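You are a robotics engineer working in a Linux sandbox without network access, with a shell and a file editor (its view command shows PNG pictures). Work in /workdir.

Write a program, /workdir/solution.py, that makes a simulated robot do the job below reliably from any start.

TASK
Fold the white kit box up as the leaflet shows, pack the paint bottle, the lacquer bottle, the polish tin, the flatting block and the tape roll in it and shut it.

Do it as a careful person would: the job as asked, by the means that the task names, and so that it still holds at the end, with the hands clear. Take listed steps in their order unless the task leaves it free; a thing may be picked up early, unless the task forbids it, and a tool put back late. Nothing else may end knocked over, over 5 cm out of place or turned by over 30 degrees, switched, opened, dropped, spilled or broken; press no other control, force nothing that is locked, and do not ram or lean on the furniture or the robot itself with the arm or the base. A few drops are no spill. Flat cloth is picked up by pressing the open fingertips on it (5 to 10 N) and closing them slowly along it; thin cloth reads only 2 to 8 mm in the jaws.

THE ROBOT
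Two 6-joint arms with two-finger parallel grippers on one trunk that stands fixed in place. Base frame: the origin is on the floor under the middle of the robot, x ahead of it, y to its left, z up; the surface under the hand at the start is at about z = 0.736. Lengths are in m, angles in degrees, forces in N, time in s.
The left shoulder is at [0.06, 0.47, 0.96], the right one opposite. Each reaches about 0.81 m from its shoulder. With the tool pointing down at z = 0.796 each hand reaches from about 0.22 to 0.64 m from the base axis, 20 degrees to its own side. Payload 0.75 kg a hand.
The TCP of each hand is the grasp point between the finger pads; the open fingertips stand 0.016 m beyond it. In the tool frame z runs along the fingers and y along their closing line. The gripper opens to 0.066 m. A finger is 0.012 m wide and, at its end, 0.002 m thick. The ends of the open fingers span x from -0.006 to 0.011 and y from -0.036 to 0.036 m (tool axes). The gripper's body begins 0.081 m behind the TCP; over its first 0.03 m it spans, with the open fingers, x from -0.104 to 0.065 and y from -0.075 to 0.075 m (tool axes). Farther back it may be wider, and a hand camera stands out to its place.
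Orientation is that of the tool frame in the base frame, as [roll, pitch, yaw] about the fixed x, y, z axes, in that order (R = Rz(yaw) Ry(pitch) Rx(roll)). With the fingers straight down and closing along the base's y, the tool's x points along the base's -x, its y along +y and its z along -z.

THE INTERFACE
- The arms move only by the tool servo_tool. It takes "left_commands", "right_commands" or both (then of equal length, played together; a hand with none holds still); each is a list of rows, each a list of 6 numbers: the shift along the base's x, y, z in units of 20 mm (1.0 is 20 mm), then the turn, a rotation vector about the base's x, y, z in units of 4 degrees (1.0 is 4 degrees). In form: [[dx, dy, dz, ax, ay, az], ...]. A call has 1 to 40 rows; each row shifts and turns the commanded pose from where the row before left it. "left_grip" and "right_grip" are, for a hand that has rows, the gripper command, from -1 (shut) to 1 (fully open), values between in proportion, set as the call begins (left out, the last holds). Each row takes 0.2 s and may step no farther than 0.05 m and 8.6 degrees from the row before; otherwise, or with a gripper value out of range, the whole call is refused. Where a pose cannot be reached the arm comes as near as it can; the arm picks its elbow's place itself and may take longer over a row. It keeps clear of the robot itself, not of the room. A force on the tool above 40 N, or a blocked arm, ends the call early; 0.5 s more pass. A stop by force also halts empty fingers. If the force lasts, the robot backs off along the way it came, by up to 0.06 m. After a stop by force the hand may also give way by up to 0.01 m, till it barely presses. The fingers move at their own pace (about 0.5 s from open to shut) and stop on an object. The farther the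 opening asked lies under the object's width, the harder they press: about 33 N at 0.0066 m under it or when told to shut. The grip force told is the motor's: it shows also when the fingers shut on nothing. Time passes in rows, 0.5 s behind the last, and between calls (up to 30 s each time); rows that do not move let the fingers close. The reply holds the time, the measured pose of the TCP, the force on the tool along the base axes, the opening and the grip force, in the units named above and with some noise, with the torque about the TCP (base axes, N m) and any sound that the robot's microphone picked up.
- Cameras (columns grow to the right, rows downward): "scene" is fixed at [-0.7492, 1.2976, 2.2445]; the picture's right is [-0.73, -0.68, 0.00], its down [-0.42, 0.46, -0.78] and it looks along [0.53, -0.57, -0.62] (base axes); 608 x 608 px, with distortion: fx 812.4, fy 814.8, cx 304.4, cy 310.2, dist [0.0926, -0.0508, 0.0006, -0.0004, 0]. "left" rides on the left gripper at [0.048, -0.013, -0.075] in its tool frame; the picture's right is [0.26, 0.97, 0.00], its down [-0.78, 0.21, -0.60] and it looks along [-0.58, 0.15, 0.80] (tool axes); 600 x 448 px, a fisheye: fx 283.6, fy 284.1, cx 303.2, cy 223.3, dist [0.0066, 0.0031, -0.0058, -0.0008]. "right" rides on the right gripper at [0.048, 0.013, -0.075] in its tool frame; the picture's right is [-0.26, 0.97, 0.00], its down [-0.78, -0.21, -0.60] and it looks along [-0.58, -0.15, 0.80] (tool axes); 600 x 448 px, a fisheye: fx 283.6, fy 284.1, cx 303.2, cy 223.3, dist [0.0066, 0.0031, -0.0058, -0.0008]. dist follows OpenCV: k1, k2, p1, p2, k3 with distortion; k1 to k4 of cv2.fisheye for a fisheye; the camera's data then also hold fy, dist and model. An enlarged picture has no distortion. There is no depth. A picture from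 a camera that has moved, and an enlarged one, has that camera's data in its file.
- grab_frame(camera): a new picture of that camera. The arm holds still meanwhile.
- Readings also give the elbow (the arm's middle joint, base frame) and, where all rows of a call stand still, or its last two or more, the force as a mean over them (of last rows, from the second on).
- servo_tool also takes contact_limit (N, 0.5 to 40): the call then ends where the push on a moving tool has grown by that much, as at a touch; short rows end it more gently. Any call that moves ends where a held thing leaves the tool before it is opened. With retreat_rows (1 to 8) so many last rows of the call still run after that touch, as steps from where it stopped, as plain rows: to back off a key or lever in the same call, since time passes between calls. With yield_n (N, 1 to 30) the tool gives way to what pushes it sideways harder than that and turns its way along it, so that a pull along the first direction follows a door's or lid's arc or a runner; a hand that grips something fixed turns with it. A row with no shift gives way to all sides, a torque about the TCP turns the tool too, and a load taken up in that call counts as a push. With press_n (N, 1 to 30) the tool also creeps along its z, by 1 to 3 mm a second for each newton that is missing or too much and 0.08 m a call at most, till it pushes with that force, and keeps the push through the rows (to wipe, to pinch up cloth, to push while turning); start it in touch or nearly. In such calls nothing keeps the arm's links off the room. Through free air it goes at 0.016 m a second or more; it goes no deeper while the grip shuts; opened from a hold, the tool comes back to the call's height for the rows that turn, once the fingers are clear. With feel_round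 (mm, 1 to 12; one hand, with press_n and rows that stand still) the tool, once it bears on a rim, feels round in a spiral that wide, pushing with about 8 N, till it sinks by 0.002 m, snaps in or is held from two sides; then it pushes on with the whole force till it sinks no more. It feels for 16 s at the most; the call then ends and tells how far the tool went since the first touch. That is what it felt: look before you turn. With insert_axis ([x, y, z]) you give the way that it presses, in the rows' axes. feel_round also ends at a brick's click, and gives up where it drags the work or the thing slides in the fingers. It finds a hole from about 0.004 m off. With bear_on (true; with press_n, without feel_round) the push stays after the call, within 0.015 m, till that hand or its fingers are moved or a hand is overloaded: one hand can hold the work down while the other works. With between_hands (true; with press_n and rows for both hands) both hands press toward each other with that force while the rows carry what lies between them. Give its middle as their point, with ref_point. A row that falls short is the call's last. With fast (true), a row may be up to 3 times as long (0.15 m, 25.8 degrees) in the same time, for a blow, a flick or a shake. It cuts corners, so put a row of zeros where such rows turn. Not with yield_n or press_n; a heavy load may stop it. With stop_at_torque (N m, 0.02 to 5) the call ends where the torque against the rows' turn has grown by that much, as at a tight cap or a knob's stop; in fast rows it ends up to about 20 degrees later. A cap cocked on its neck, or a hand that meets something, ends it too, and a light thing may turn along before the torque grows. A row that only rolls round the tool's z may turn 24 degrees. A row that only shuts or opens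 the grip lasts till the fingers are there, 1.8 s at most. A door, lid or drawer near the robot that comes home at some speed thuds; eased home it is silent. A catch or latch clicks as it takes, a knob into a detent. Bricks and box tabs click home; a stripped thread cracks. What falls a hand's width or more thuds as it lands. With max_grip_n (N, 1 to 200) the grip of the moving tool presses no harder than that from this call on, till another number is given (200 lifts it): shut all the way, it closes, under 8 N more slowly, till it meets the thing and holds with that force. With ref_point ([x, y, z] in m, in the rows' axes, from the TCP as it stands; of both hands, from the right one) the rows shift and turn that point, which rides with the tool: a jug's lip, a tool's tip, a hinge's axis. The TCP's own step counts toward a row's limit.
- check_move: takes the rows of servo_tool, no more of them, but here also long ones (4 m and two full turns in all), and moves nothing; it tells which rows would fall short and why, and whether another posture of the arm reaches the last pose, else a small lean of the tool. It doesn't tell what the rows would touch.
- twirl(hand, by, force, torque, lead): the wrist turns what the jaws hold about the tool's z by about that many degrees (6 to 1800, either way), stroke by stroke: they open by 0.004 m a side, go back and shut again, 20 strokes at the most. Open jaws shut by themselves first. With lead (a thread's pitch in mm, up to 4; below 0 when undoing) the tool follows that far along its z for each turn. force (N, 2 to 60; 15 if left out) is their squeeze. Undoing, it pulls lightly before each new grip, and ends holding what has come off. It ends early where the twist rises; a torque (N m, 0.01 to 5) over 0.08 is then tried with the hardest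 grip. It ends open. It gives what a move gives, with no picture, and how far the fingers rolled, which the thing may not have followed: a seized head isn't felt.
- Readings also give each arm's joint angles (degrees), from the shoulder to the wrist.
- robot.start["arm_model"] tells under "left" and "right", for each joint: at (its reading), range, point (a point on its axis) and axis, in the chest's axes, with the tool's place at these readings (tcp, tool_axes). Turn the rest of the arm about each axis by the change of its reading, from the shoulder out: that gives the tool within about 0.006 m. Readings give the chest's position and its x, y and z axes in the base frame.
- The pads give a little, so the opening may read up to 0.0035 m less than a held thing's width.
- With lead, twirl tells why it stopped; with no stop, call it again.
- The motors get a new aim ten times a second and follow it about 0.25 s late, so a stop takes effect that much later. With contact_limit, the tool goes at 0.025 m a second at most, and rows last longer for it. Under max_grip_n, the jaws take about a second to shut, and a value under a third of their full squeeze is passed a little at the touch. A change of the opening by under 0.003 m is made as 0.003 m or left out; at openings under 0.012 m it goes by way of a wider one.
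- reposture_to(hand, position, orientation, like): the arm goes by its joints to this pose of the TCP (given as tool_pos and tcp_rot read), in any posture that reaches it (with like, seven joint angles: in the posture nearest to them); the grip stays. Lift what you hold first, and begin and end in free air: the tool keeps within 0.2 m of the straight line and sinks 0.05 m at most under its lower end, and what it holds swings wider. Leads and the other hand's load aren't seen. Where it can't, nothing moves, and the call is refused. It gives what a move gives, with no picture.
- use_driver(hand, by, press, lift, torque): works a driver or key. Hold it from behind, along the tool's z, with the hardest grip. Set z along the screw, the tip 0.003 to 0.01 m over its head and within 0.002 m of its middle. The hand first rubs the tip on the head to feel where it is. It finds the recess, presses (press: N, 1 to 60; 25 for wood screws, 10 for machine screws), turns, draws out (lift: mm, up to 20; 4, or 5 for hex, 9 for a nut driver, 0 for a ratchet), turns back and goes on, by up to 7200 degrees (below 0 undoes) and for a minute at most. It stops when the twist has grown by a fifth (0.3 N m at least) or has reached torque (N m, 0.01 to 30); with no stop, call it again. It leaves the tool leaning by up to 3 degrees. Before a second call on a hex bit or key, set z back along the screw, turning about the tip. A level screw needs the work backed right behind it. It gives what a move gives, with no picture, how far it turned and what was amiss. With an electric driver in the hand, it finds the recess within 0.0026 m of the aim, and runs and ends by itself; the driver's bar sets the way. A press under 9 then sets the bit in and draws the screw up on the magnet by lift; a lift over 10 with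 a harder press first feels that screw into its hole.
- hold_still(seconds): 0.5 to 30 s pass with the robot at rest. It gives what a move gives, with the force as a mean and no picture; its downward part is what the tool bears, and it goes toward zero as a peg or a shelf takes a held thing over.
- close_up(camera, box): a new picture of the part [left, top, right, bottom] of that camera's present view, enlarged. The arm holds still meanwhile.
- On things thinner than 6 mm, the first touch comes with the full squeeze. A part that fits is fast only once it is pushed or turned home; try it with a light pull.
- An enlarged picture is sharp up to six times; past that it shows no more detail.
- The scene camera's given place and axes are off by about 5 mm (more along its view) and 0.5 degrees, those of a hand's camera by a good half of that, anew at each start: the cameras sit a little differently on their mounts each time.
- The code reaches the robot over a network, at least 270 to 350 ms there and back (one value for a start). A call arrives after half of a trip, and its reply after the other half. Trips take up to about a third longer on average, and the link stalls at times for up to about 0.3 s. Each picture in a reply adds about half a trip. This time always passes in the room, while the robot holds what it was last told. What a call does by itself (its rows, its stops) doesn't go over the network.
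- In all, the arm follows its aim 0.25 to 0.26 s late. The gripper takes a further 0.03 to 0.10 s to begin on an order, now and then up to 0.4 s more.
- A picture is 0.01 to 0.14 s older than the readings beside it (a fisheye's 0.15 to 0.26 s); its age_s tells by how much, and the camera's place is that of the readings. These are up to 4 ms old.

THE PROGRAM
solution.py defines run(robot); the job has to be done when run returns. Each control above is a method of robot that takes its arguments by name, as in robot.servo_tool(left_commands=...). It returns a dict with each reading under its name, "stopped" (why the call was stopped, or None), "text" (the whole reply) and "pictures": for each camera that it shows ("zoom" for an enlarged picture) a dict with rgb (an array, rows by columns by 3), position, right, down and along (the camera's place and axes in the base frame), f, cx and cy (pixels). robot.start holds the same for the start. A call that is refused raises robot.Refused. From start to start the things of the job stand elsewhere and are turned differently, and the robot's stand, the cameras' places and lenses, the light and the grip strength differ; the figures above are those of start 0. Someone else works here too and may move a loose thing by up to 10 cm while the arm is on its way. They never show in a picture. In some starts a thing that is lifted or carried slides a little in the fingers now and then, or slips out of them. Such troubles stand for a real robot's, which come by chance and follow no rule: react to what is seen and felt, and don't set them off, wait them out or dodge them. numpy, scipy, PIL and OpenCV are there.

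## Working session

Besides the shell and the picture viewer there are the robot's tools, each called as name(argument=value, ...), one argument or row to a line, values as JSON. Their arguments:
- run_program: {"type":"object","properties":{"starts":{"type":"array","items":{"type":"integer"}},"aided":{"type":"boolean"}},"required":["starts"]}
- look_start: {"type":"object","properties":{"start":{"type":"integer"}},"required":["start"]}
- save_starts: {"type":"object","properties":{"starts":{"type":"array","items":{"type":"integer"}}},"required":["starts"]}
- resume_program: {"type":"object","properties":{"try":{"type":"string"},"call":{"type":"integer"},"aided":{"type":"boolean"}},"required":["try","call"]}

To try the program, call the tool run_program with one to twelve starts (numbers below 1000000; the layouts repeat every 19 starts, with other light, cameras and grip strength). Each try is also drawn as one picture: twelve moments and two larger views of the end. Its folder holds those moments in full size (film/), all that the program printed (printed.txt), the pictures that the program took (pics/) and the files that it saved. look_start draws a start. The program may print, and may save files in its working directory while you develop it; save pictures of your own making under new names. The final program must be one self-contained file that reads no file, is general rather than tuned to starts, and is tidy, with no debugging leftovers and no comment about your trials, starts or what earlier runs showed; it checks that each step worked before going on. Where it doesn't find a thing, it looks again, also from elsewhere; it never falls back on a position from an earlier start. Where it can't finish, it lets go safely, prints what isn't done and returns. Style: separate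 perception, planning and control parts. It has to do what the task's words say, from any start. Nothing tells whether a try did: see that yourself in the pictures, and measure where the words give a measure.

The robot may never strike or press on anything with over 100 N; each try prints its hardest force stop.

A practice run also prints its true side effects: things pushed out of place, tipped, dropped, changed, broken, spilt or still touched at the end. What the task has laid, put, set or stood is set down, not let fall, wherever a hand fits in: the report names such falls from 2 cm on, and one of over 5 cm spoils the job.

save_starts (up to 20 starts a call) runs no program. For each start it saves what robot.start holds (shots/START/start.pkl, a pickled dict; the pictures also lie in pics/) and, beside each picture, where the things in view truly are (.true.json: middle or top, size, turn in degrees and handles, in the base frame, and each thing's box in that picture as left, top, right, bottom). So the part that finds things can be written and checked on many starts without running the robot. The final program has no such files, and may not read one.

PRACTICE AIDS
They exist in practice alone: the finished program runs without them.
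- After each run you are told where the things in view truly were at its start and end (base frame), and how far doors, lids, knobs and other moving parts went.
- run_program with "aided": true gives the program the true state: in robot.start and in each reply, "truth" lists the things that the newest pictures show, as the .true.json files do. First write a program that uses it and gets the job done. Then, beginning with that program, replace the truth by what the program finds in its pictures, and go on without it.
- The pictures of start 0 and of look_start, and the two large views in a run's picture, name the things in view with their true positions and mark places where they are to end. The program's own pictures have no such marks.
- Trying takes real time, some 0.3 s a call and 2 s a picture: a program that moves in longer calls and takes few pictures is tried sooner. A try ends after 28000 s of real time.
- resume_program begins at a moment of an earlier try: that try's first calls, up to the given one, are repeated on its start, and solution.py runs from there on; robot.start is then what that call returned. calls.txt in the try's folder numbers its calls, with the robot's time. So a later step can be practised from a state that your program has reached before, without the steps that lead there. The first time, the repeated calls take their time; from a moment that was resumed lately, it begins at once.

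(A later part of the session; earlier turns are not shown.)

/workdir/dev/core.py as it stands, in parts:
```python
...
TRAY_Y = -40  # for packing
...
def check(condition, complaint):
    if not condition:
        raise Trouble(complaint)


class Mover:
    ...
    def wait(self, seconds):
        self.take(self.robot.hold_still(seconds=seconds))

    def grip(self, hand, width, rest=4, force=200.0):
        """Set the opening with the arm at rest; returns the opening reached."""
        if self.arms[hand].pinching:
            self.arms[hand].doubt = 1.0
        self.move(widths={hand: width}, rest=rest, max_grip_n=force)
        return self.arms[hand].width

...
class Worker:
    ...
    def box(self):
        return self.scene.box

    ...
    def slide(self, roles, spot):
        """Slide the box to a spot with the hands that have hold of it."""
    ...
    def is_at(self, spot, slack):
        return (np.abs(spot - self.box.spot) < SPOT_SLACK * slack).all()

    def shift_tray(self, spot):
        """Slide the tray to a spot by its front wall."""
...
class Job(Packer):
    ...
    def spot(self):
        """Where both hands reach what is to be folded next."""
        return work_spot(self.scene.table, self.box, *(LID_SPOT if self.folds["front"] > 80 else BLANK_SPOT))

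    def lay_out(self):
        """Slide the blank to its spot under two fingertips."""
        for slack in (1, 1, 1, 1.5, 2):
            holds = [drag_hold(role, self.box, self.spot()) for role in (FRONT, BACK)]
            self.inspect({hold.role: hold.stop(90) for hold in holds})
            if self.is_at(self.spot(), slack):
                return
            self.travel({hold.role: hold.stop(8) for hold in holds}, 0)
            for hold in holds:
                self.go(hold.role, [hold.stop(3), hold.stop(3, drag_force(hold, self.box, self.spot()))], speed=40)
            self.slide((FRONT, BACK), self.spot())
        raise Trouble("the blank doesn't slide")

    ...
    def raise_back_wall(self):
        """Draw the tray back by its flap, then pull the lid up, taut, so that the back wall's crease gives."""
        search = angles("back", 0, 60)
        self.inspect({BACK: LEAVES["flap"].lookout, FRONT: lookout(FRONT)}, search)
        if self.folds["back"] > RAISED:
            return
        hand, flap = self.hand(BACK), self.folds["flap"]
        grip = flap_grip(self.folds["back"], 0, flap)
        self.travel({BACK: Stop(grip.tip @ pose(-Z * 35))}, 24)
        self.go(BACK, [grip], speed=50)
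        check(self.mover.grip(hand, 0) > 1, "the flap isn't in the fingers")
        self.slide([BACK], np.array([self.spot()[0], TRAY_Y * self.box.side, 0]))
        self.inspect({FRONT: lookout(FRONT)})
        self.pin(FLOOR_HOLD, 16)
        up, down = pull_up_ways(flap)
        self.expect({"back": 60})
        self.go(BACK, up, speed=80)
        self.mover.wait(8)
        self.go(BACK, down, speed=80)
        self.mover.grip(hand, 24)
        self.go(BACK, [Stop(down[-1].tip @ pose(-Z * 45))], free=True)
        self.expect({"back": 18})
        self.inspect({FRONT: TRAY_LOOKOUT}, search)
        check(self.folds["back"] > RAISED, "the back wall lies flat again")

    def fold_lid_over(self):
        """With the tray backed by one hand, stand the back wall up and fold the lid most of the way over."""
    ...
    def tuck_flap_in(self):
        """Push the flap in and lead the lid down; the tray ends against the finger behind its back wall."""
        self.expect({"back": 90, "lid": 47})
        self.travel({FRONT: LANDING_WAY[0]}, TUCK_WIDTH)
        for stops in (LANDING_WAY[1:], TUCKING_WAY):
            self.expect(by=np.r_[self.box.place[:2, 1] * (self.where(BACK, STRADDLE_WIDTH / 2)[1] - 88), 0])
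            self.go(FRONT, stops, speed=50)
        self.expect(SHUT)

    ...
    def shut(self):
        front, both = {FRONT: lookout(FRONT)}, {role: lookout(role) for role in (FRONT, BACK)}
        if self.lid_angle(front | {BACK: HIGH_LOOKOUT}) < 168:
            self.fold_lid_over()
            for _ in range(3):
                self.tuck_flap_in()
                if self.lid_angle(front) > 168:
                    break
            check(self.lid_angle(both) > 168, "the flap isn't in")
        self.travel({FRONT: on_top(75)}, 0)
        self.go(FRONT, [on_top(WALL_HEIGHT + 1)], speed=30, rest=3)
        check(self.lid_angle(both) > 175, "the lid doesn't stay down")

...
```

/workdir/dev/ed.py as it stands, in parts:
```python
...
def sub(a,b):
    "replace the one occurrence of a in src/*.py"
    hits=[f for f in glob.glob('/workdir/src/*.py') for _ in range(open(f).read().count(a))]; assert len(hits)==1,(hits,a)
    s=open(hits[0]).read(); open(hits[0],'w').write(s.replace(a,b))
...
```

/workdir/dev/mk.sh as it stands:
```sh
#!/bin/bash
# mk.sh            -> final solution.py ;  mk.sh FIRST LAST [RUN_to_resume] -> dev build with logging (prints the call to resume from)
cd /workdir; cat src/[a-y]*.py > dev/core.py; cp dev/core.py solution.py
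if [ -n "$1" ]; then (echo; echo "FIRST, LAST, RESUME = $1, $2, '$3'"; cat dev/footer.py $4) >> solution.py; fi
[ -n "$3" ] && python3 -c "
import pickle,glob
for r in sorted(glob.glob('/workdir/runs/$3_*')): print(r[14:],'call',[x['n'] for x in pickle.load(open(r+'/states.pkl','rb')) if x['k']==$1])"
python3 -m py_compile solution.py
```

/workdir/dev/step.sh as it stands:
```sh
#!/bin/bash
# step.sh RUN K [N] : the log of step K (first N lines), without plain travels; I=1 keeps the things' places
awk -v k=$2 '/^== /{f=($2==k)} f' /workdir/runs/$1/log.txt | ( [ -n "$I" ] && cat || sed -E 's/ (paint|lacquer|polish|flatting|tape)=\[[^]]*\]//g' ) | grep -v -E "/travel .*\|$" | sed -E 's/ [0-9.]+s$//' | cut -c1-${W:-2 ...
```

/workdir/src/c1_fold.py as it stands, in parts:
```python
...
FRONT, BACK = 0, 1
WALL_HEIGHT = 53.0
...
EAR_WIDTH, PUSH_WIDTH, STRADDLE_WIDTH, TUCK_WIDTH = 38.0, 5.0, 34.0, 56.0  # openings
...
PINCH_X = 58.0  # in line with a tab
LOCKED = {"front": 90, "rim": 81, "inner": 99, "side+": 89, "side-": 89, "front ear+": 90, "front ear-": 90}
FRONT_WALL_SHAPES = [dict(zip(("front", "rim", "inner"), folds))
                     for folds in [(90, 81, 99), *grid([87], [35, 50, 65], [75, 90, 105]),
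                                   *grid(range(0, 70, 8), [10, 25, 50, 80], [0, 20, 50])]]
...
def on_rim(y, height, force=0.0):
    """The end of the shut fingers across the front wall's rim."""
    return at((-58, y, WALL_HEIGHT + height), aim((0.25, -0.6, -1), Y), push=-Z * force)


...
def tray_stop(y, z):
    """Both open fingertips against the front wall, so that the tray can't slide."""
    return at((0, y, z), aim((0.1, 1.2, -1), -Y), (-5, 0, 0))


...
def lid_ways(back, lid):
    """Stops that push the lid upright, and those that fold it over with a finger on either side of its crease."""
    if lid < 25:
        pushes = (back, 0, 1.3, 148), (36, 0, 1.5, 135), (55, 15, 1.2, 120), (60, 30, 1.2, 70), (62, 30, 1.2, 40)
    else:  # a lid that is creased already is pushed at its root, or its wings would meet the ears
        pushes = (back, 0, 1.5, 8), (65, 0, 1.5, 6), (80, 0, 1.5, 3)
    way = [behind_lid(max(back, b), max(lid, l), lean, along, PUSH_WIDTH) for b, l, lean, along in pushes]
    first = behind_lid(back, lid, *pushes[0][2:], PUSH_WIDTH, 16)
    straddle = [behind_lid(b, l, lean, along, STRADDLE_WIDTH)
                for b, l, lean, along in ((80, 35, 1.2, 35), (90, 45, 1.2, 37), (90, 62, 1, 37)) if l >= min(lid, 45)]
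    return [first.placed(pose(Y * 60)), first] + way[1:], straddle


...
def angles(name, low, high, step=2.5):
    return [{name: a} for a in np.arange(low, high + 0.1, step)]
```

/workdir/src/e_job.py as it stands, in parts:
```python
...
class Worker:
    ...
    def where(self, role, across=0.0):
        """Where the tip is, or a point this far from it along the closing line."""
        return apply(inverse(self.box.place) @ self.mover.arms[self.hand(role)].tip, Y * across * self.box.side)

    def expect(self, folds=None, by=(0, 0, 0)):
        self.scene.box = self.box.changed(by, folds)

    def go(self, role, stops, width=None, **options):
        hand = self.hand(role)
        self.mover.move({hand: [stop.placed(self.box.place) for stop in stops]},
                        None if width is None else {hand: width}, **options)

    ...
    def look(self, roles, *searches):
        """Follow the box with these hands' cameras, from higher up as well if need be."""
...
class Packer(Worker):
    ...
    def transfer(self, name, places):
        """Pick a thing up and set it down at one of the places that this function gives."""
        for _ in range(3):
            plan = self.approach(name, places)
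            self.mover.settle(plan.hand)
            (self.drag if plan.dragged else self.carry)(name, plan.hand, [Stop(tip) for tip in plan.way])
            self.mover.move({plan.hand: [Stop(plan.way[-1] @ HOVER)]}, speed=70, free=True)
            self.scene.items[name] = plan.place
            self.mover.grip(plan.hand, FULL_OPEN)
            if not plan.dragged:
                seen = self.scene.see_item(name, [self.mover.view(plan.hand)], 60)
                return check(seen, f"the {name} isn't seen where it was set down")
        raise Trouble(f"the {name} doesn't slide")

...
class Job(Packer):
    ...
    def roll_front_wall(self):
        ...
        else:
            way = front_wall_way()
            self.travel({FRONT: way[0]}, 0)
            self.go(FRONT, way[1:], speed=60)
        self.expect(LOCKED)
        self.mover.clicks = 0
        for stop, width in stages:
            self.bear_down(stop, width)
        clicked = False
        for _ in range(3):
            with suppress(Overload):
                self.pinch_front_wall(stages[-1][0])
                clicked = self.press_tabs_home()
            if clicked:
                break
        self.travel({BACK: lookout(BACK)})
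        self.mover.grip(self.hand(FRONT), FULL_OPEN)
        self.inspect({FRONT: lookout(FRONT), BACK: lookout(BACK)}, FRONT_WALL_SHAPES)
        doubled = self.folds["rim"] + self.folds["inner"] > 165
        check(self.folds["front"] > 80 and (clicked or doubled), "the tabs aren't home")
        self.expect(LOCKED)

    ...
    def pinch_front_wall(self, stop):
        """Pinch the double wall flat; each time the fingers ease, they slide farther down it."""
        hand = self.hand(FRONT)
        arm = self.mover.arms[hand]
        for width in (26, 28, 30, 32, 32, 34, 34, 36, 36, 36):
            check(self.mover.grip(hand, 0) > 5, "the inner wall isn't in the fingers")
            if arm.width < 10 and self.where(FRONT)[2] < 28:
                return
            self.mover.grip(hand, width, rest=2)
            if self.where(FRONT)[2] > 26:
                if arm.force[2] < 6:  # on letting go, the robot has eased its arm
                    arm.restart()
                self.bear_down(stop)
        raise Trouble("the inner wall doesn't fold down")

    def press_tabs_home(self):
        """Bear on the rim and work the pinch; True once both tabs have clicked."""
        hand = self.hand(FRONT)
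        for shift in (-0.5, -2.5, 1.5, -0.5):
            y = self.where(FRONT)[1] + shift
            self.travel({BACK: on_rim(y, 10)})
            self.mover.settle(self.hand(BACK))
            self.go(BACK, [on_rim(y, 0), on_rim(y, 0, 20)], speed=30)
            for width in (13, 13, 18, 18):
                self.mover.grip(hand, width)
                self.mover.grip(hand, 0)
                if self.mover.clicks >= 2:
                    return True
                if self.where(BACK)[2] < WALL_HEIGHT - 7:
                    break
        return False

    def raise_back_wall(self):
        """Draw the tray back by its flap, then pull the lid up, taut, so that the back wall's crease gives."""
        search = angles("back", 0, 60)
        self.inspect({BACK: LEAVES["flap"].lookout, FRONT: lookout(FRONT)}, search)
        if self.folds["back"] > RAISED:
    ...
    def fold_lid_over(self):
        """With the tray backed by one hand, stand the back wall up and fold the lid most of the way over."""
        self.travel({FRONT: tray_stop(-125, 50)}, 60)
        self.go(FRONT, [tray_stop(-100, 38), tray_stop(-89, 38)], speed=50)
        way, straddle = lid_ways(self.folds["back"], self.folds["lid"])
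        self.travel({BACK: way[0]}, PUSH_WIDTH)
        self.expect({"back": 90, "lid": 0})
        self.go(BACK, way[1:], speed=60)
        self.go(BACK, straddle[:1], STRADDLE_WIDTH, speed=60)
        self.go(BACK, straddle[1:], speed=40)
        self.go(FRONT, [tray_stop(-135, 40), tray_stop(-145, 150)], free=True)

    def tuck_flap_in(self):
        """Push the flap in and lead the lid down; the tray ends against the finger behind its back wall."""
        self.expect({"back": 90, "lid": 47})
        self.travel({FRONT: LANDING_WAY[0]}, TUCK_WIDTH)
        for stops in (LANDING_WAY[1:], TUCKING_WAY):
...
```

resume_program(
  try="100_start91",
  call=185,
  aided=true,
)

```text
start 91: the program ran to its end; ended at 583 s after 65 calls; force stops 0; side effects: none; picture: runs/102_start91/film.png
truly, at the start (base frame, m): white kit box middle [0.523, -0.022, 0.742], turned 9.0 degrees; paint bottle middle [0.422, -0.351, 0.751], turned -122.0 degrees; white kit box inside top [0.522, -0.021, 0.743], turned 9.0 degrees; lacquer bottle middle [0.568, -0.415, 0.751], turned 169.0 degrees; polish tin middle [0.624, -0.28, 0.75], turned -45.0 degrees; flatting block middle [0.532, 0.389, 0.75], turned 123.0 degrees; tape roll middle [0.643, 0.414, 0.749], turned 48.0 degrees; white kit box left back ear middle [0.385, 0.07, 0.742], turned to 0.0 degrees (shut 90.0, open 0.0); white kit box left front ear middle [0.419, -0.152, 0.742], turned to -0.0 degrees (shut 90.0, open 0.0); white kit box left lid wing middle [0.379, 0.181, 0.742], turned to 0.0 degrees (shut 90.0, open 0.0); white kit box left side middle [0.402, -0.041, 0.742], turned to 0.0 degrees (shut 90.0, open 0.0); white kit box back wall middle [0.506, 0.089, 0.742], turned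 to -0.0 degrees (shut 90.0, open 0.0); white kit box lid middle [0.49, 0.194, 0.742], turned to -0.0 degrees (shut 90.0, open 0.0); white kit box front wall middle [0.54, -0.133, 0.742], turned to -0.0 degrees (shut 90.0, open 0.0); white kit box wall top middle [0.544, -0.162, 0.742], turned to -0.0 degrees (shut 90.0, open 0.0); white kit box inner wall middle [0.548, -0.19, 0.742], turned to -0.0 degrees (shut 90.0, open 0.0)
truly, at the end (base frame, m): white kit box middle [0.439, -0.049, 0.742], turned 0.0 degrees; paint bottle middle [0.422, -0.351, 0.751], turned -122.0 degrees; white kit box inside top [0.44, -0.047, 0.743], turned 0.0 degrees; lacquer bottle middle [0.568, -0.415, 0.751], turned 169.0 degrees; polish tin middle [0.624, -0.28, 0.75], turned -45.0 degrees; flatting block middle [0.532, 0.389, 0.75], turned 123.0 degrees; tape roll middle [0.643, 0.414, 0.749], turned 48.0 degrees; white kit box wall top middle [0.439, -0.132, 0.793], turned to 86.1 degrees (shut 90.0, open 0.0); white kit box front wall middle [0.439, -0.136, 0.768], turned to 89.5 degrees (shut 90.0, open 0.0); white kit box inner wall middle [0.439, -0.128, 0.768], turned to 93.1 degrees (shut 90.0, open 0.0); white kit box back wall middle [0.44, 0.064, 0.742], turned to -0.0 degrees (shut 90.0, open 0.0); white kit box left back ear middle [0.371, 0.035, 0.768], turned to 88.4 degrees (shut 90.0, open 0.0); white kit box right back ear middle [0.508, 0.035, 0.768], turned to 88.0 degrees (shut 90.0, open 0.0); white kit box lid middle [0.44, 0.171, 0.742], turned to 0.0 degrees (shut 90.0, open 0.0); white kit box left lid wing middle [0.329, 0.174, 0.742], turned to 0.1 degrees (shut 90.0, open 0.0); white kit box right lid wing middle [0.552, 0.173, 0.742], turned to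 0.1 degrees (shut 90.0, open 0.0)
truly, parts that move: white kit box left back ear turns from 90 (shut) to 0 (open) degrees: 0 at the start, -6.3 to 148.1 on the way, 88.4 at the end; white kit box left front ear turns from 90 (shut) to 0 (open) degrees: -0 at the start, -18 to 152.6 on the way, 89.6 at the end; white kit box left lid wing turns from 90 (shut) to 0 (open) degrees: 0 at the start, 0 to 0.1 on the way, 0.1 at the end; white kit box left side turns from 90 (shut) to 0 (open) degrees: 0 at the start, -0.4 to 142.6 on the way, 89.1 at the end; white kit box back wall turns from 90 (shut) to 0 (open) degrees: -0 at the start, -0 to 0.1 on the way, -0 at the end; white kit box lid turns from 90 (shut) to 0 (open) degrees: -0 at the start, -0 to -0 on the way, 0 at the end; white kit box front wall turns from 90 (shut) to 0 (open) degrees: -0 at the start, -0 to 92.4 on the way, 89.5 at the end; white kit box wall top turns from 90 (shut) to 0 (open) degrees: -0 at the start, -0 to 89.4 on the way, 86.1 at the end
```

```bash
cd /workdir && for r in 101_start95 102_start91; do dev/step.sh $r 9 200 | sed -n '/pinch_front_wall/,$p' | cut -c1-150; done
```

```text
232 pinch_front_wall/grip r[60 -83 23] e[2 -1 6] F[-2 -2 7] w8 | rim=58 inner=122 s+=88 s-=88
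235 press_tabs_home/settle l[-59 -83 59] e[-1 0 -4] F[1 -4 -6] w0 r[60 -83 23] e[2 -1 6] F[-3 -3 9] w8 |
236 press_tabs_home/settle l[-58 -83 59] e[0 0 -4] F[0 -3 -6] w0 r[60 -83 23] e[2 -1 6] F[-2 -2 8] w8 | rim=59
237 roll_front_wall/press_tabs_home l[-57 -83 56] e[1 0 3] F[2 -4 27] w0 r[60 -83 23] e[2 -1 6] F[0 -1 6] w8 | inner=120
238 press_tabs_home/grip l[-58 -82 55] e[0 1 2] F[3 -6 23] w0 r[59 -83 23] e[1 -1 6] F[-4 -3 -1] w13 | rim=69 inner=104
239 press_tabs_home/grip l[-58 -82 55] e[0 1 2] F[3 -5 24] w0 r[59 -84 23] e[1 -2 6] F[-4 -4 0] w8 | rim=71 inner=109
# 240 ['heard: click, click']
240 press_tabs_home/grip l[-58 -81 54] e[0 2 1] F[3 -5 22] w0 r[59 -84 23] e[1 -2 6] F[-3 -3 0] w13 | rim=80 inner=100
241 press_tabs_home/grip l[-58 -81 54] e[0 2 1] F[3 -5 23] w0 r[59 -84 23] e[1 -2 6] F[-4 -4 0] w8 |
EXTRA
242 press_tabs_home/grip l[-58 -81 54] e[0 2 1] F[3 -5 22] w0 r[59 -84 23] e[1 -2 6] F[-4 -3 -1] w18 |
243 press_tabs_home/grip l[-58 -81 54] e[0 2 1] F[3 -5 23] w0 r[58 -84 23] e[0 -2 6] F[-4 -3 0] w8 | rim=81
244 press_tabs_home/grip l[-58 -81 54] e[0 2 1] F[3 -5 22] w0 r[58 -84 23] e[0 -2 6] F[-4 -4 -1] w18 | inner=98
WAIT
246 press_tabs_home/grip l[-58 -81 54] e[0 2 1] F[3 -4 23] w0 r[58 -84 23] e[0 -2 6] F[-4 -3 -1] w18 |
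HARDER
247 roll_front_wall/press_tabs_home l[-58 -81 53] e[0 2 0] F[9 -16 28] w0 r[58 -84 23] e[0 -2 6] F[-4 -3 0] w18 | rim=88 inner=92
248 press_tabs_home/grip l[-58 -81 53] e[0 2 0] F[8 -16 28] w0 r[58 -84 23] e[0 -2 6] F[-4 -4 0] w8 |
249 press_tabs_home/grip l[-58 -81 53] e[0 3 0] F[8 -15 28] w0 r[58 -84 23] e[0 -2 6] F[-4 -3 -1] w18 | rim=90 inner=90 s+=89 s-=89
INWARD
250 roll_front_wall/press_tabs_home l[-66 -61 20] e[-8 19 -33] F[1 -3 3] w0 r[58 -84 23] e[0 -2 6] F[-5 -3 0] w18 |
251 press_tabs_home/grip l[-66 -61 20] e[-8 19 -33] F[1 -2 3] w0 r[58 -84 23] e[0 -2 6] F[-4 -4 0] w8 |
252 press_tabs_home/grip l[-66 -61 20] e[-8 19 -33] F[1 -2 3] w0 r[58 -84 23] e[0 -2 6] F[-4 -3 -1] w18 | rim=88
255 roll_front_wall/grip r[58 -84 23] e[0 -2 6] F[-4 -3 -1] w66 |
LOOK [70, 71] ok fit [85] [408.4 -50.5 -0.8] d[-0.6 -0.5 0.2] front=89(89) inner=99(92) rim=67(88)
223 pinch_front_wall/grip r[52 -82 7] e[-6 0 -10] F[-14 -10 5] w8 | front=90 rim=58 inner=121 s+=88 s-=88
226 press_tabs_home/settle l[-59 -80 59] e[-1 3 -4] F[-10 20 2] w0 r[52 -82 7] e[-6 0 -10] F[-14 -10 5] w8 |
227 press_tabs_home/settle l[-59 -82 61] e[-1 1 -2] F[-7 14 3] w0 r[52 -82 7] e[-6 0 -10] F[-13 -10 6] w8 |
228 roll_front_wall/press_tabs_home l[-58 -83 56] e[0 -1 3] F[4 -8 24] w0 r[52 -82 7] e[-6 0 -10] F[-13 -8 5] w8 |
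229 press_tabs_home/grip l[-58 -81 54] e[0 2 1] F[3 -5 22] w0 r[52 -82 7] e[-6 0 -10] F[1 2 4] w13 | rim=69 inner=108
230 press_tabs_home/grip l[-58 -80 54] e[0 2 1] F[2 -3 22] w0 r[53 -82 7] e[-5 0 -10] F[-2 -1 6] w8 | rim=71
# 231 ['heard: click, click']
231 press_tabs_home/grip l[-58 -80 53] e[0 3 0] F[2 -3 22] w0 r[52 -83 5] e[-6 -1 -12] F[-7 -6 4] w13 | rim=81 inner=98
232 press_tabs_home/grip l[-58 -80 53] e[0 3 0] F[3 -4 21] w0 r[52 -83 5] e[-6 -1 -12] F[-5 -4 4] w8 |
EXTRA
233 press_tabs_home/grip l[-58 -80 53] e[0 3 0] F[2 -3 22] w0 r[52 -83 5] e[-6 -1 -12] F[-2 -1 3] w18 |
234 press_tabs_home/grip l[-58 -79 53] e[0 3 0] F[2 -4 22] w0 r[52 -83 5] e[-6 -1 -12] F[-2 -2 4] w8 | rim=83
235 press_tabs_home/grip l[-58 -79 53] e[0 3 0] F[2 -3 22] w0 r[52 -83 5] e[-6 -1 -12] F[-2 -1 3] w18 | inner=96
WAIT
237 press_tabs_home/grip l[-58 -79 53] e[0 3 0] F[2 -3 23] w0 r[52 -83 5] e[-6 -1 -12] F[-2 -1 3] w18 |
HARDER
238 roll_front_wall/press_tabs_home l[-58 -79 52] e[0 3 -1] F[8 -13 26] w0 r[52 -83 5] e[-6 -1 -12] F[-2 0 3] w18 | rim=86 inner=93
239 press_tabs_home/grip l[-58 -79 52] e[0 3 -1] F[8 -13 26] w0 r[52 -83 5] e[-6 -1 -12] F[-3 -2 3] w8 | rim=88
240 press_tabs_home/grip l[-58 -79 52] e[0 4 -1] F[7 -12 27] w0 r[52 -83 5] e[-6 -1 -12] F[-2 -1 3] w18 |
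INWARD
241 roll_front_wall/press_tabs_home l[-66 -61 20] e[-8 18 -33] F[3 -6 4] w0 r[52 -83 5] e[-6 -1 -12] F[-2 0 2] w18 | fe-=90
242 press_tabs_home/grip l[-66 -61 20] e[-8 18 -33] F[3 -6 4] w0 r[52 -83 5] e[-6 -1 -12] F[-2 -1 3] w8 |
243 press_tabs_home/grip l[-66 -61 20] e[-8 19 -33] F[3 -5 3] w0 r[52 -83 5] e[-6 -1 -12] F[-2 -1 2] w18 | rim=86
244 roll_front_wall/travel l[-65 -59 72] e[0 2 -2] F[-2 3 -7] w0 | box=[439 -49 0 0]
246 roll_front_wall/grip r[52 -83 5] e[-6 -1 -12] F[-2 -1 3] w66 |
LOOK [64, 65] ok fit [78] [440.2 -50.5 -0.5] d[1.2 -1.5 -0.5] front=90(90) inner=99(93) rim=66(86)
```

```bash
cd /workdir; cat dev/ed.py; PYTHONPATH=dev python3 - <<'E'
from ed import sub
sub('src/e_job.py','''        clicked = False
        for _ in range(3):
            with suppress(Overload):
                self.pinch_front_wall(stages[-1][0])
                clicked = self.press_tabs_home()
            if clicked:
                break
''','''        for _ in range(3):
            with suppress(Overload):
                self.pinch_front_wall(stages[-1][0])
                self.press_tabs_home()
            clicked = self.mover.clicks >= 2
            if clicked:
                break
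''')
sub('src/e_job.py','''"""Bear on the rim and work the pinch; True once both tabs have clicked."""''','''"""Bear on the rim and work the pinch till both tabs have clicked; then press the rim level."""''')
sub('src/e_job.py','''                if self.mover.clicks >= 2:
                    return True
                if self.where(BACK)[2] < WALL_HEIGHT - 7:
                    break
        return False
''','''                if self.where(BACK)[2] < WALL_HEIGHT - 7:
                    break
                if self.mover.clicks >= 2:
                    self.go(BACK, [on_rim(y, 0, 26)], speed=30)
                    for eased in (18, 0, 18):
                        self.mover.grip(hand, eased)
                    return
''')
sub('src/e_job.py','if self.where(FRONT)[2] > 26:','if self.where(FRONT)[2] > 20:')
sub('src/c1_fold.py','"rim": 81, "inner": 99','"rim": 87, "inner": 93')
sub('src/c1_fold.py','(90, 81, 99)','(90, 87, 93)')
sub('src/c1_fold.py','(90, 62, 1, 37)','(90, 70, 1, 34)')
sub('src/e_job.py','''        self.go(BACK, straddle[1:], speed=40)
        self.go(FRONT, [tray_stop(-135, 40), tray_stop(-145, 150)], free=True)
''','''        self.go(BACK, straddle[1:], speed=40)
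        self.mover.wait(6)
        self.go(FRONT, [tray_stop(-135, 40), tray_stop(-145, 150)], free=True)
        self.expect({"lid": 55})
        self.look([FRONT], angles("lid", 20, 70))
        check(self.where(BACK, STRADDLE_WIDTH / 2)[1] < 96, "the lid springs back")
''')
E
dev/mk.sh 21 21 100
```

```text
import glob
def sub(a,b):
    "replace the one occurrence of a in src/*.py"
    hits=[f for f in glob.glob('/workdir/src/*.py') for _ in range(open(f).read().count(a))]; assert len(hits)==1,(hits,a)
    s=open(hits[0]).read(); open(hits[0],'w').write(s.replace(a,b))
def between(a,z,b):
    "replace from a up to (not including) z"
    f=[f for f in glob.glob('/workdir/src/*.py') for _ in range(open(f).read().count(a))]; assert len(f)==1,(f,a)
    s=open(f[0]).read(); i=s.index(a); j=s.index(z,i+1); open(f[0],'w').write(s[:i]+b+s[j:])
100_start75 call [529]
100_start80 call [525]
100_start86 call [500]
100_start87 call [522]
100_start88 call [540]
100_start89 call [488]
100_start90 call [561]
100_start91 call [497]
100_start92 call [442]
100_start93 call [533]
100_start94 call [546]
100_start95 call [484]Traceback (most recent call last):
  File "<stdin>", line 2, in <module>
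TypeError: sub() takes 2 positional arguments but 3 were given
```

```bash
cd /workdir && PYTHONPATH=dev python3 - <<'E'
from ed import sub
sub('''        clicked = False
        for _ in range(3):
            with suppress(Overload):
                self.pinch_front_wall(stages[-1][0])
                clicked = self.press_tabs_home()
            if clicked:
                break
''','''        for _ in range(3):
            with suppress(Overload):
                self.pinch_front_wall(stages[-1][0])
                self.press_tabs_home()
            clicked = self.mover.clicks >= 2
            if clicked:
                break
''')
sub('''"""Bear on the rim and work the pinch; True once both tabs have clicked."""''','''"""Bear on the rim and work the pinch till both tabs have clicked; then press the rim level."""''')
sub('''                if self.mover.clicks >= 2:
                    return True
                if self.where(BACK)[2] < WALL_HEIGHT - 7:
                    break
        return False
''','''                if self.where(BACK)[2] < WALL_HEIGHT - 7:
                    break
                if self.mover.clicks >= 2:
                    self.go(BACK, [on_rim(y, 0, 26)], speed=30)
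                    for eased in (18, 0, 18):
                        self.mover.grip(hand, eased)
                    return
''')
sub('if self.where(FRONT)[2] > 26:','if self.where(FRONT)[2] > 20:')
sub('"rim": 81, "inner": 99','"rim": 87, "inner": 93')
sub('(90, 81, 99)','(90, 87, 93)')
sub('(90, 62, 1, 37)','(90, 70, 1, 34)')
sub('''        self.go(BACK, straddle[1:], speed=40)
        self.go(FRONT, [tray_stop(-135, 40), tray_stop(-145, 150)], free=True)
''','''        self.go(BACK, straddle[1:], speed=40)
        self.mover.wait(6)
        self.go(FRONT, [tray_stop(-135, 40), tray_stop(-145, 150)], free=True)
        self.expect({"lid": 55})
        self.look([FRONT], angles("lid", 20, 70))
        check(self.where(BACK, STRADDLE_WIDTH / 2)[1] < 96, "the lid springs back")
''')
E
dev/mk.sh 21 21 100 >/dev/null
```

```text
(no output)
```

resume_program(
  try="100_start91",
  call=497,
  aided=true,
)

```text
start 91: the program ran to its end; ended at 1158 s after 13 calls; force stops 0; side effects: kit box lid is still touched; picture: runs/103_start91/film.png
truly, at the start (base frame, m): white kit box middle [0.523, -0.022, 0.742], turned 9.0 degrees; paint bottle middle [0.422, -0.351, 0.751], turned -122.0 degrees; white kit box inside top [0.522, -0.021, 0.743], turned 9.0 degrees; lacquer bottle middle [0.568, -0.415, 0.751], turned 169.0 degrees; polish tin middle [0.624, -0.28, 0.75], turned -45.0 degrees; flatting block middle [0.532, 0.389, 0.75], turned 123.0 degrees; tape roll middle [0.643, 0.414, 0.749], turned 48.0 degrees; white kit box left back ear middle [0.385, 0.07, 0.742], turned to 0.0 degrees (shut 90.0, open 0.0); white kit box left front ear middle [0.419, -0.152, 0.742], turned to -0.0 degrees (shut 90.0, open 0.0); white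 kit box left lid wing middle [0.379, 0.181, 0.742], turned to 0.0 degrees (shut 90.0, open 0.0); white kit box left side middle [0.402, -0.041, 0.742], turned to 0.0 degrees (shut 90.0, open 0.0); white kit box back wall middle [0.506, 0.089, 0.742], turned to -0.0 degrees (shut 90.0, open 0.0); white kit box lid middle [0.49, 0.194, 0.742], turned to -0.0 degrees (shut 90.0, open 0.0); white kit box front wall middle [0.54, -0.133, 0.742], turned to -0.0 degrees (shut 90.0, open 0.0); white kit box wall top middle [0.544, -0.162, 0.742], turned to -0.0 degrees (shut 90.0, open 0.0); white kit box inner wall middle [0.548, -0.19, 0.742], turned to -0.0 degrees (shut 90.0, open 0.0)
truly, at the end (base frame, m): white kit box middle [0.431, -0.044, 0.742], turned 0.0 degrees; paint bottle middle [0.372, -0.072, 0.754], turned -90.0 degrees; white kit box inside top [0.431, -0.042, 0.743], turned 0.0 degrees; lacquer bottle middle [0.419, -0.071, 0.754], turned 90.0 degrees; polish tin middle [0.473, -0.074, 0.753], turned -136.0 degrees; flatting block middle [0.472, -0.013, 0.753], turned 90.0 degrees; tape roll middle [0.396, -0.002, 0.752], turned -41.0 degrees; white kit box back wall middle [0.431, 0.042, 0.768], turned to 90.5 degrees (shut 90.0, open 0.0); white kit box right back ear middle [0.5, 0.039, 0.768], turned to 90.4 degrees (shut 90.0, open 0.0); white kit box lid middle [0.431, -0.027, 0.837], turned to 57.1 degrees (shut 90.0, open 0.0); white kit box left back ear middle [0.363, 0.039, 0.768], turned to 90.4 degrees (shut 90.0, open 0.0); white kit box lid flap middle [0.431, -0.116, 0.876], turned to 44.5 degrees (shut 90.0, open 0.0); white kit box right lid wing middle [0.522, -0.04, 0.822], turned to 94.6 degrees (shut 90.0, open 0.0); white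 kit box left lid wing middle [0.34, -0.04, 0.822], turned to 91.8 degrees (shut 90.0, open 0.0); white kit box wall top middle [0.431, -0.128, 0.794], turned to 80.0 degrees (shut 90.0, open 0.0); white kit box right side middle [0.528, -0.044, 0.768], turned to 88.8 degrees (shut 90.0, open 0.0)
truly, parts that move: white kit box left back ear turns from 90 (shut) to 0 (open) degrees: 0 at the start, 0 to 90.5 on the way, 90.4 at the end; white kit box left front ear turns from 90 (shut) to 0 (open) degrees: -0 at the start, -0 to 91.2 on the way, 90.6 at the end; white kit box left lid wing turns from 90 (shut) to 0 (open) degrees: 0 at the start, -0.9 to 154.6 on the way, 91.8 at the end; white kit box left side turns from 90 (shut) to 0 (open) degrees: 0 at the start, 0 to 88.9 on the way, 88.6 at the end; white kit box back wall turns from 90 (shut) to 0 (open) degrees: -0 at the start, -0.3 to 90.5 on the way, 90.5 at the end; white kit box lid turns from 90 (shut) to 0 (open) degrees: -0 at the start, -2.5 to 57.2 on the way, 57.1 at the end; white kit box front wall turns from 90 (shut) to 0 (open) degrees: -0 at the start, -0 to 92.5 on the way, 90.2 at the end; white kit box wall top turns from 90 (shut) to 0 (open) degrees: -0 at the start, -0 to 83.4 on the way, 80 at the end
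shut the lid the lid springs back
FAILED 21 shut the lid
```

resume_program(
  try="100_start87",
  call=522,
  aided=true,
)

```text
start 87: the program ran to its end; ended at 1249 s after 31 calls; force stops 0; side effects: none; picture: runs/104_start87/film.png
truly, at the start (base frame, m): white kit box middle [0.401, -0.042, 0.75], turned -19.0 degrees; paint bottle middle [0.304, -0.329, 0.76], turned -17.0 degrees; white kit box inside top [0.402, -0.04, 0.752], turned -19.0 degrees; lacquer bottle middle [0.379, -0.398, 0.76], turned -180.0 degrees; polish tin middle [0.534, -0.254, 0.759], turned 166.0 degrees; flatting block middle [0.344, 0.332, 0.759], turned -81.0 degrees; tape roll middle [0.64, 0.282, 0.758], turned 14.0 degrees; white kit box right front ear middle [0.481, -0.188, 0.75], turned to -0.0 degrees (shut 90.0, open 0.0); white kit box inner wall middle [0.347, -0.203, 0.75], turned to -0.0 degrees (shut 90.0, open 0.0); white kit box wall top middle [0.356, -0.176, 0.75], turned to -0.0 degrees (shut 90.0, open 0.0); white kit box left back ear middle [0.321, 0.103, 0.75], turned to 0.0 degrees (shut 90.0, open 0.0); white kit box front wall middle [0.365, -0.148, 0.75], turned to -0.0 degrees (shut 90.0, open 0.0); white kit box back wall middle [0.437, 0.064, 0.75], turned to -0.0 degrees (shut 90.0, open 0.0); white kit box left side middle [0.285, -0.003, 0.75], turned to 0.0 degrees (shut 90.0, open 0.0); white kit box left lid wing middle [0.366, 0.205, 0.75], turned to 0.0 degrees (shut 90.0, open 0.0); white kit box lid middle [0.471, 0.166, 0.75], turned to 0.0 degrees (shut 90.0, open 0.0)
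truly, at the end (base frame, m): white kit box middle [0.409, -0.05, 0.75], turned 0.0 degrees; white kit box wall top middle [0.409, -0.134, 0.802], turned to 83.0 degrees (shut 90.0, open 0.0); white kit box back wall middle [0.408, 0.037, 0.776], turned to 90.1 degrees (shut 90.0, open 0.0); white kit box front wall middle [0.409, -0.137, 0.776], turned to 89.5 degrees (shut 90.0, open 0.0); white kit box inner wall middle [0.409, -0.13, 0.777], turned to 96.1 degrees (shut 90.0, open 0.0); white kit box lid flap middle [0.409, -0.126, 0.779], turned to 89.9 degrees (shut 90.0, open 0.0); white kit box lid middle [0.409, -0.045, 0.801], turned to 90.3 degrees (shut 90.0, open 0.0); white kit box left lid wing middle [0.319, -0.049, 0.781], turned to 97.6 degrees (shut 90.0, open 0.0); white kit box left side middle [0.312, -0.05, 0.776], turned to 89.2 degrees (shut 90.0, open 0.0); white kit box right side middle [0.505, -0.05, 0.776], turned to 89.2 degrees (shut 90.0, open 0.0)
truly, parts that move: white kit box right front ear turns from 90 (shut) to 0 (open) degrees: -0 at the start, -16.9 to 148.8 on the way, 89.6 at the end; white kit box inner wall turns from 90 (shut) to 0 (open) degrees: -0 at the start, -0 to 109.8 on the way, 96.1 at the end; white kit box wall top turns from 90 (shut) to 0 (open) degrees: -0 at the start, -0 to 86.2 on the way, 83 at the end; white kit box left back ear turns from 90 (shut) to 0 (open) degrees: 0 at the start, -9.6 to 147.2 on the way, 89.7 at the end; white kit box front wall turns from 90 (shut) to 0 (open) degrees: -0 at the start, -0 to 92 on the way, 89.5 at the end; white kit box back wall turns from 90 (shut) to 0 (open) degrees: -0 at the start, -0.2 to 90.5 on the way, 90.1 at the end; white kit box left side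 turns from 90 (shut) to 0 (open) degrees: 0 at the start, 0 to 144.2 on the way, 89.2 at the end; white kit box left lid wing turns from 90 (shut) to 0 (open) degrees: 0 at the start, 0 to 163.9 on the way, 97.6 at the end
```

```bash
cd /workdir && for r in 103_start91 104_start87; do dev/step.sh $r 21 40 | cut -c1-170; done
```

```text
== 21 shut the lid call 497 t=1124
498 inspect/travel l[-1 332 195] e[-1 2 -5] F[-13 2 -3] w66 r[0 -151 128] e[0 -1 -2] F[2 2 5] w66 | front=90 rim=80 inner=99 back=21 lid=-2 flap=44 fe+=90 w+=95 s-=89 fe-
LOOK [2, 3] ok fit [77] [430.8 -41.7 -0.1] d[0.8 -1.7 -0.1] back=19(21)
501 fold_lid_over/travel r[4 -153 132] e[3 -2 -1] F[-1 0 -8] w66 | w-=92
502 fold_lid_over/travel r[-3 -131 46] e[-3 -3 0] F[-4 -2 5] w60 | s+=89
503 shut/fold_lid_over r[-2 -93 31] e[-2 -1 -3] F[-8 -5 6] w60 | be-=88
505 shut/fold_lid_over l[-1 116 80] e[-1 3 -3] F[-10 9 4] w6 | back=70 lid=7 be+=88
506 shut/fold_lid_over l[-1 99 66] e[-1 5 -4] F[-9 10 4] w34 | back=88
507 shut/fold_lid_over l[4 72 55] e[4 5 2] F[-11 12 7] w34 | back=90 lid=56 be+=90 be-=90 box=[431 -44 0 0]
509 shut/fold_lid_over r[0 -148 146] e[-1 0 -1] F[-1 2 -8] w60 |
LOOK [13] ok fit [54 56 14] [423.5 -55.9 5.6] d[-7.5 -11.9 5.6] lid=57(57)
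PRINT shut the lid the lid springs back
PRINT FAILED 21 shut the lid
== 21 shut the lid call 522 t=1172
523 inspect/travel r[-57 -18 130] e[-1 -1 -4] F[0 2 -7] w66 | front=90 rim=83 inner=96 back=21 flap=52 fe+=90 s-=89 fe-=90 be-=88 box=[406 -42 0 0]
524 inspect/travel l[0 332 197] e[0 2 -3] F[-10 0 -2] w66 r[-1 -152 123] e[-1 -2 -7] F[2 2 4] w66 | lid=-2 s+=89
LOOK [3, 4] ok fit [77] [405.2 -39.5 -0.1] d[-0.8 2.5 -0.1] back=21(22)
527 fold_lid_over/travel r[4 -154 139] e[3 -2 0] F[1 1 -8] w66 | w+=93 w-=98
529 shut/fold_lid_over r[0 -92 31] e[0 0 -3] F[-7 -6 6] w60 |
531 shut/fold_lid_over l[-3 116 77] e[-3 2 -6] F[-7 8 4] w4 | back=70 lid=8 be+=90
532 shut/fold_lid_over l[-1 96 66] e[-1 2 -4] F[-8 10 6] w34 | back=90 lid=6 be-=90 box=[408 -42 0 0]
533 shut/fold_lid_over l[5 72 55] e[5 4 2] F[-10 15 9] w35 | lid=56 box=[409 -44 0 0]
535 shut/fold_lid_over r[1 -149 146] e[0 -1 0] F[1 1 -8] w60 | be+=92 box=[409 -47 0 0]
LOOK [14] ok fit [93] [406.6 -45.3 1.7] d[-2.4 1.7 1.7] lid=50(56)
539 shut/tuck_flap_in l[2 75 51] e[1 1 -2] F[-5 7 4] w34 r[-1 -74 112] e[-1 1 0] F[11 12 -3] w56 | lid=64 box=[408 -49 0 0]
540 shut/tuck_flap_in l[1 76 51] e[0 1 -3] F[-4 7 4] w34 r[0 -64 63] e[0 2 0] F[-10 -10 2] w56 | lid=86 flap=94 be+=90
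LOOK [21] ok fit [99] [407.6 -47. 0.5] d[-1.4 3. 0.5] back=92(90) lid=84(86)
LOOK [24, 25] ok fit [92] [408. -47.8 0.6] d[-1. 2.2 0.6] back=91(90) lid=85(86?)
549 shut r[0 -46 54] e[0 -1 0] F[-1 -1 5] w0 | lid=90 flap=90
LOOK [30, 31] ok fit [91] [407.4 -47.9 0.3] d[-1.6 2.1 0.3] back=91(90) lid=90(90?)
```

```bash
cd /workdir && PYTHONPATH=dev python3 - <<'E'
from ed import sub
sub('''        self.expect({"lid": 55})
        self.look([FRONT], angles("lid", 20, 70))
        check(self.where(BACK, STRADDLE_WIDTH / 2)[1] < 96, "the lid springs back")
''','')
sub('{"back": 90, "lid": 47}','{"back": 90, "lid": 47}')
sub('''    def lay_out(self):
''','''    def packing_spot(self):
        return np.array([self.spot()[0], TRAY_Y * self.box.side, 0])

    def lay_out(self):
''')
sub('self.slide([BACK], np.array([self.spot()[0], TRAY_Y * self.box.side, 0]))','self.slide([BACK], self.packing_spot())')
sub('''            self.fold_lid_over()
''','''            if not self.is_at(self.packing_spot(), 3):
                self.shift_tray(self.packing_spot())
            self.fold_lid_over()
''')
E
dev/mk.sh 21 21 100 >/dev/null; cat src/c2_pack.py
```

```text
# ============================================================== planning: room on the table, and packing

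# Where each thing goes: across the tray, and from its middle toward the robot's left.
BERTHS = {"polish tin": (45, -33), "lacquer bottle": (-12, -30), "paint bottle": (-58, -30),
          "flatting block": (42, 30), "tape roll": (-35, 39)}
GRIP_HEIGHT = 6.0
ITEM_GRIP = 15.0  # N
AWKWARD, HOPELESS = 100, 1200  # costs of a plan; a millimetre or degree of lacking room costs 20
HOVER, CLOSE = pose(-75 * Z), pose(-32 * Z)  # from a grip to where the hand looks at the thing
TRAY_LOOKOUT = at((0, -105, 170), aim((0.1, 0.3, -1), -Y))
STEEP_LOOKOUT = at((0, -45, 150), aim((0.1, 0, -1), -Y))


def work_spot(table, box, x, y, near_leaf):
    """A spot for the box near this one: well on the table, with room for a finger beyond its far edge, and
    such that the finger which pries the near leaf doesn't catch on the table's edge instead."""
    def cost(spot):
        place = box.changed(spot - box.spot).place
        middles = apply(place, [-110 * Y, 0 * Y, 200 * Y])
        ledge = table.beyond_edge(apply(place, LEAVES[near_leaf].hinge + LEAVES[near_leaf].out))
        return (max(70 - table.room_at(middles).min(), 35 - table.room_at(middles + 147 * X).min(), 0)
                + max(17 - abs(ledge - 5), 0) + 0.1 * abs(spot[0] - x))
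    return min(grid(np.arange(x - 4, 444, 2), [box.side * y], [0]), key=cost)


def swept_ground(blank, spot):
    """Points that the blank passes on its way to the spot, and that the fingers need around it there."""
    area = grid(np.arange(-180, 181, 12), np.arange(-240, 361, 12), [0])
    card = np.vstack([area[panel_at(area) >= 0], EDGE_POINT[::4]])
    fingers = area[(np.abs(area[:, 1]) < 150) | (np.abs(area[:, 0] - 20) < 50)]
    boxes = [blank.changed((spot - blank.spot) * share) for share in np.linspace(0, 1, 12)]
    return KDTree(np.vstack([apply(b.place, card) for b in boxes] + [apply(boxes[-1].place, fingers)])[:, :2])


def frame_of(item):
    return pose(item.point, turn(Z, item.yaw))


def outline(name, item):
    """Points around a thing's top."""
    kind, around_it = KINDS[name], np.arange(0, 360, 10)
    points = np.c_[cos(around_it), sin(around_it)]
    if kind.period:
        points /= np.abs(points).max(axis=1, keepdims=True)
    points = np.c_[points * (kind.length / 2, kind.width / 2), np.full(len(points), kind.height)]
    return apply(frame_of(item), points)


def is_packed(name, item, box):
    """Whether it lies in the tray, clear of where the wings and the flap go."""
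    x, y, _ = apply(inverse(box.place), outline(name, item)).T
    return np.abs(x).max() < 81 and y.min() > -71 and y.max() < 82


def nearer_hand(point):
    return HANDS[int(point[1] < 0)]


def spare_places(name, scene, needed):
    """Free places near a thing, in easy reach and off the ground that is needed."""
    item = scene.items[name]
    cells = scene.table.cells[::2, ::2].reshape(-1, 2)
    reach = np.linalg.norm(cells - SHOULDER[nearer_hand(item.point)][:2], axis=1)
    cells = cells[(reach < 540) & (cells[:, 0] > 300) & (scene.table.room_at(cells) > 45)]
    lack = np.maximum(70 - needed.query(cells)[0], 0) + np.maximum(75 - scene.table.room_at(cells), 0) / 2
    for other in scene.items.keys() - {name}:
        lack += np.maximum(95 - np.linalg.norm(cells - scene.items[other].point[:2], axis=1), 0)
    best = cells[np.argmin(lack * 30 + np.linalg.norm(cells - item.point[:2], axis=1))]
    return [Item(scene.ground_under(best), item.yaw + by, 0) for by in range(-180, 180, 45)]


def aside_spot(name, scene):
    """A free spot for the tray, with its lid off the ground near where a thing was last seen."""
    box = scene.box
    hidden = apply(box.place, grid(around(80, 20), range(160, 321, 20), [0]))
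    odds = np.exp(-np.linalg.norm(hidden - scene.items[name].point, axis=1) / 50)
    others = [outline(other, item) for other, item in scene.items.items()
              if other != name and not is_packed(other, item, box)]

    def cost(by):
        places = [box.changed(by * share).place for share in (0.5, 1)]
        covered = strip(-140, 140, -90, 360)(*apply(inverse(places[1]), hidden)[:, :2].T) > 0
        met = any(strip(-105, 105, -115, 160)(*apply(inverse(place), points)[:, :2].T).max() > 0
                  for place in places for points in others)
        cramped = scene.table.room_at(apply(places[1], grid([-30, 90], [-90, 0, 90, 180, 270], [0]))).min() < 15
        return np.average(covered, weights=odds) + 2 * (by.any() and (met or cramped)) + np.linalg.norm(by) / 500

    return box.spot + min(grid([-80, 0, 80], [0, -75 * box.side, -150 * box.side], [0]), key=cost)


def berth(name, box):
    x, y = BERTHS[name]
    return [Item(apply(box.place, (x, 3 + y * box.side, CARD / 2)), box.spot[2] + yaw, 0) for yaw in (90, -90)]


def hand_room(tip, width, points):
    """The least distance from the points to the wedge that the fingers fill, to their rail and to the bracket."""
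    x, y, z = apply(inverse(tip), points).T
    parts = ((np.abs(x) - 6 + 0.3 * z, np.abs(y) - width / 2 - 2.3 + 0.37 * z, z),
             (np.abs(x) - 35, np.abs(y) - 85, z + 82), (np.abs(x + 28) - 100, np.abs(y) - 35, z + 82))
    return np.max(parts, axis=1).min()


class Transfer(NamedTuple):
    cost: float
    hand: str
    width: float  # the opening with which the hand comes down
    way: list  # tip poses from the grip to the release
    place: Item
    dragged: bool = False


def cost_of(option):
    return option[0]


def carry_points(start, end, box, obstacles, detour, height):
    """A way for a thing's underside, just over all else; the detour keeps it low by going round a raised lid."""
    x, y, _ = apply(inverse(box.place), start)
    corners = [start, end]
    if detour and box.folds["back"] > 8 and y > 150:
        corners[1:1] = apply(box.place, [(165, 360, 0), (165, 140, 0)] if x < 150 and y > 300 else [(165, 140, 0)])
    points = np.vstack([np.linspace(a, b, int(np.linalg.norm(b - a) / 25) + 2)[:-1]
                        for a, b in zip(corners, corners[1:])] + [end])
    near = np.linalg.norm(points[:, None, :2] - obstacles[:, :2], axis=-1) < 66
    points[:, 2] = np.maximum(np.where(near, obstacles[:, 2], 0).max(axis=1) + 14, box.height + height)
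    return points


class Handling:
    """Plans how one thing is moved among the box and the other things."""

    def __init__(self, name, scene):
        self.name, self.kind, self.item = name, KINDS[name], scene.items[name]
        self.box, self.table, self.hand = scene.box, scene.table, nearer_hand(self.item.point)
        self.obstacles = np.vstack([self.box.carry(EDGE_PANEL, EDGE_POINT)]
                                   + [outline(other, item) for other, item in scene.items.items() if other != name])

    def plan(self, places):
        """Carry it to one of the places, or, if it lies awkwardly, first drag it to where that is easier."""
        plans = [self.carry(self.item, places)]
        for place in self.free_neighbours() if plans[0].cost > AWKWARD else []:
            drag = self.drag(place)
            plans.append(drag._replace(cost=drag.cost + self.carry(place, places).cost + 80))
        return min(plans, key=cost_of)

    def hardship(self, tip, width):
        corners = apply(tip, HAND_CORNERS)
        over_clutter = (self.table.room_at(corners[corners[:, 0] > 560]) == 0).any()
        return (strain(self.hand, tip) + strain(self.hand, tip @ HOVER) + 8 * over_clutter
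                + 2 * max(2 - hand_room(tip, width, self.obstacles), 0))

    def free_neighbours(self):
        """Places to which it slides without meeting anything."""
        low = KDTree(self.obstacles[self.obstacles[:, 2] < self.box.height + 28, :2])
        for heading, length in grid(range(0, 360, 30), (50, 100)):
            shift = turn(Z, heading) @ X * length
            swept = np.vstack([outline(self.name, self.item) + shift * share for share in (0.4, 0.7, 1)])
            if self.table.room_at(swept).min() > 10 and low.query(swept[:, :2])[0].min() > 8:
                yield self.item._replace(point=self.item.point + shift)

    def drag(self, place):
        """The easiest way to slide it there under the shut fingertips."""
        plans = []
        for heading, lean in grid(range(0, 360, 30), around(45, 15)):
            touch = pose((self.kind.hold, 0, self.kind.height - 3), turn(Z, heading) @ turn(Y, lean) @ aim(-Z, X))
            way = [frame_of(item) @ pose(Z * 5 * abs(sin(lean))) @ touch for item in (self.item, place)]
            hard = sum(self.hardship(tip, 0) for tip in way)
            plans.append(Transfer(hard * 20 + abs(lean), self.hand, 0, way, place, dragged=True))
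        return min(plans, key=cost_of)

    def grips(self, item, places):
        """All ways to hold it that serve here and at one of the places: cost, turn, opening, grip and place."""
        kind = self.kind
        widths = [min(kind.width + spare, FULL_OPEN) for spare in (24, 16, 10)]
        for heading, lean in grid(np.arange(0, 360, 180 if kind.period else 20), around(45, 5 if kind.period else 7.5)):
            grip = pose((kind.hold, 0, GRIP_HEIGHT + 5 * abs(sin(lean))), turn(Z, heading) @ turn(Y, lean) @ aim(-Z, X))
            pick = frame_of(item) @ grip
            width = next((w for w in widths if hand_room(pick, w, self.obstacles) > 2), widths[-1])
            at_pick = self.hardship(pick, width)
            for place in places if at_pick < 40 else []:
                hard = at_pick + self.hardship(frame_of(place) @ grip, kind.width + 8)
                short = wrap(place.yaw - item.yaw)
                for by in (short, short - np.copysign(360, short)):
                    yield hard * 20 + abs(lean) + abs(by) / 12 - width, by, width, grip, place

    def carry(self, item, places):
        """The best plan to carry it, by the lowest way that leaves the hand room and doesn't strain the arm."""
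        best, grips = Transfer(np.inf, self.hand, 0, [], item), sorted(self.grips(item, places), key=cost_of)
        for detour, height, penalty in ((True, 22, 0), (True, 44, 25), (True, 66, 50), (False, 22, 60)):
            if grips and best.cost > penalty:
                points = carry_points(item.point, places[0].point, self.box, self.obstacles, detour, height)
                plan = self.carry_along(points, item, grips)
                best = min(best, plan._replace(cost=plan.cost + penalty), key=cost_of)
        return best

    def carry_along(self, points, item, grips):
        """The most upright grip with which it can be picked up, carried through the points and set down."""
        best = Transfer(np.inf, self.hand, 0, [], item)
        for cost, by, width, grip, place in grips:
            if cost > best.cost:
                break
            shares = np.linspace(0, 1, (len(points) - 1) * (int(abs(by) / 25 / (len(points) - 1)) + 1) + 1)
            track = np.stack([np.interp(shares, np.linspace(0, 1, len(points)), column) for column in points.T], axis=1)
            way = [pose(point, turn(Z, item.yaw + by * share)) @ grip
                   for point, share in zip([item.point, *track, place.point], [0, *shares, 1])]
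            room = min(hand_room(tip, self.kind.width, self.obstacles) for tip in way[1:-1:2])
            cost += 20 * (way_strain(self.hand, way) + max(-room, 0))
            best = min(best, Transfer(cost, self.hand, width, way, place), key=cost_of)
        return best
```

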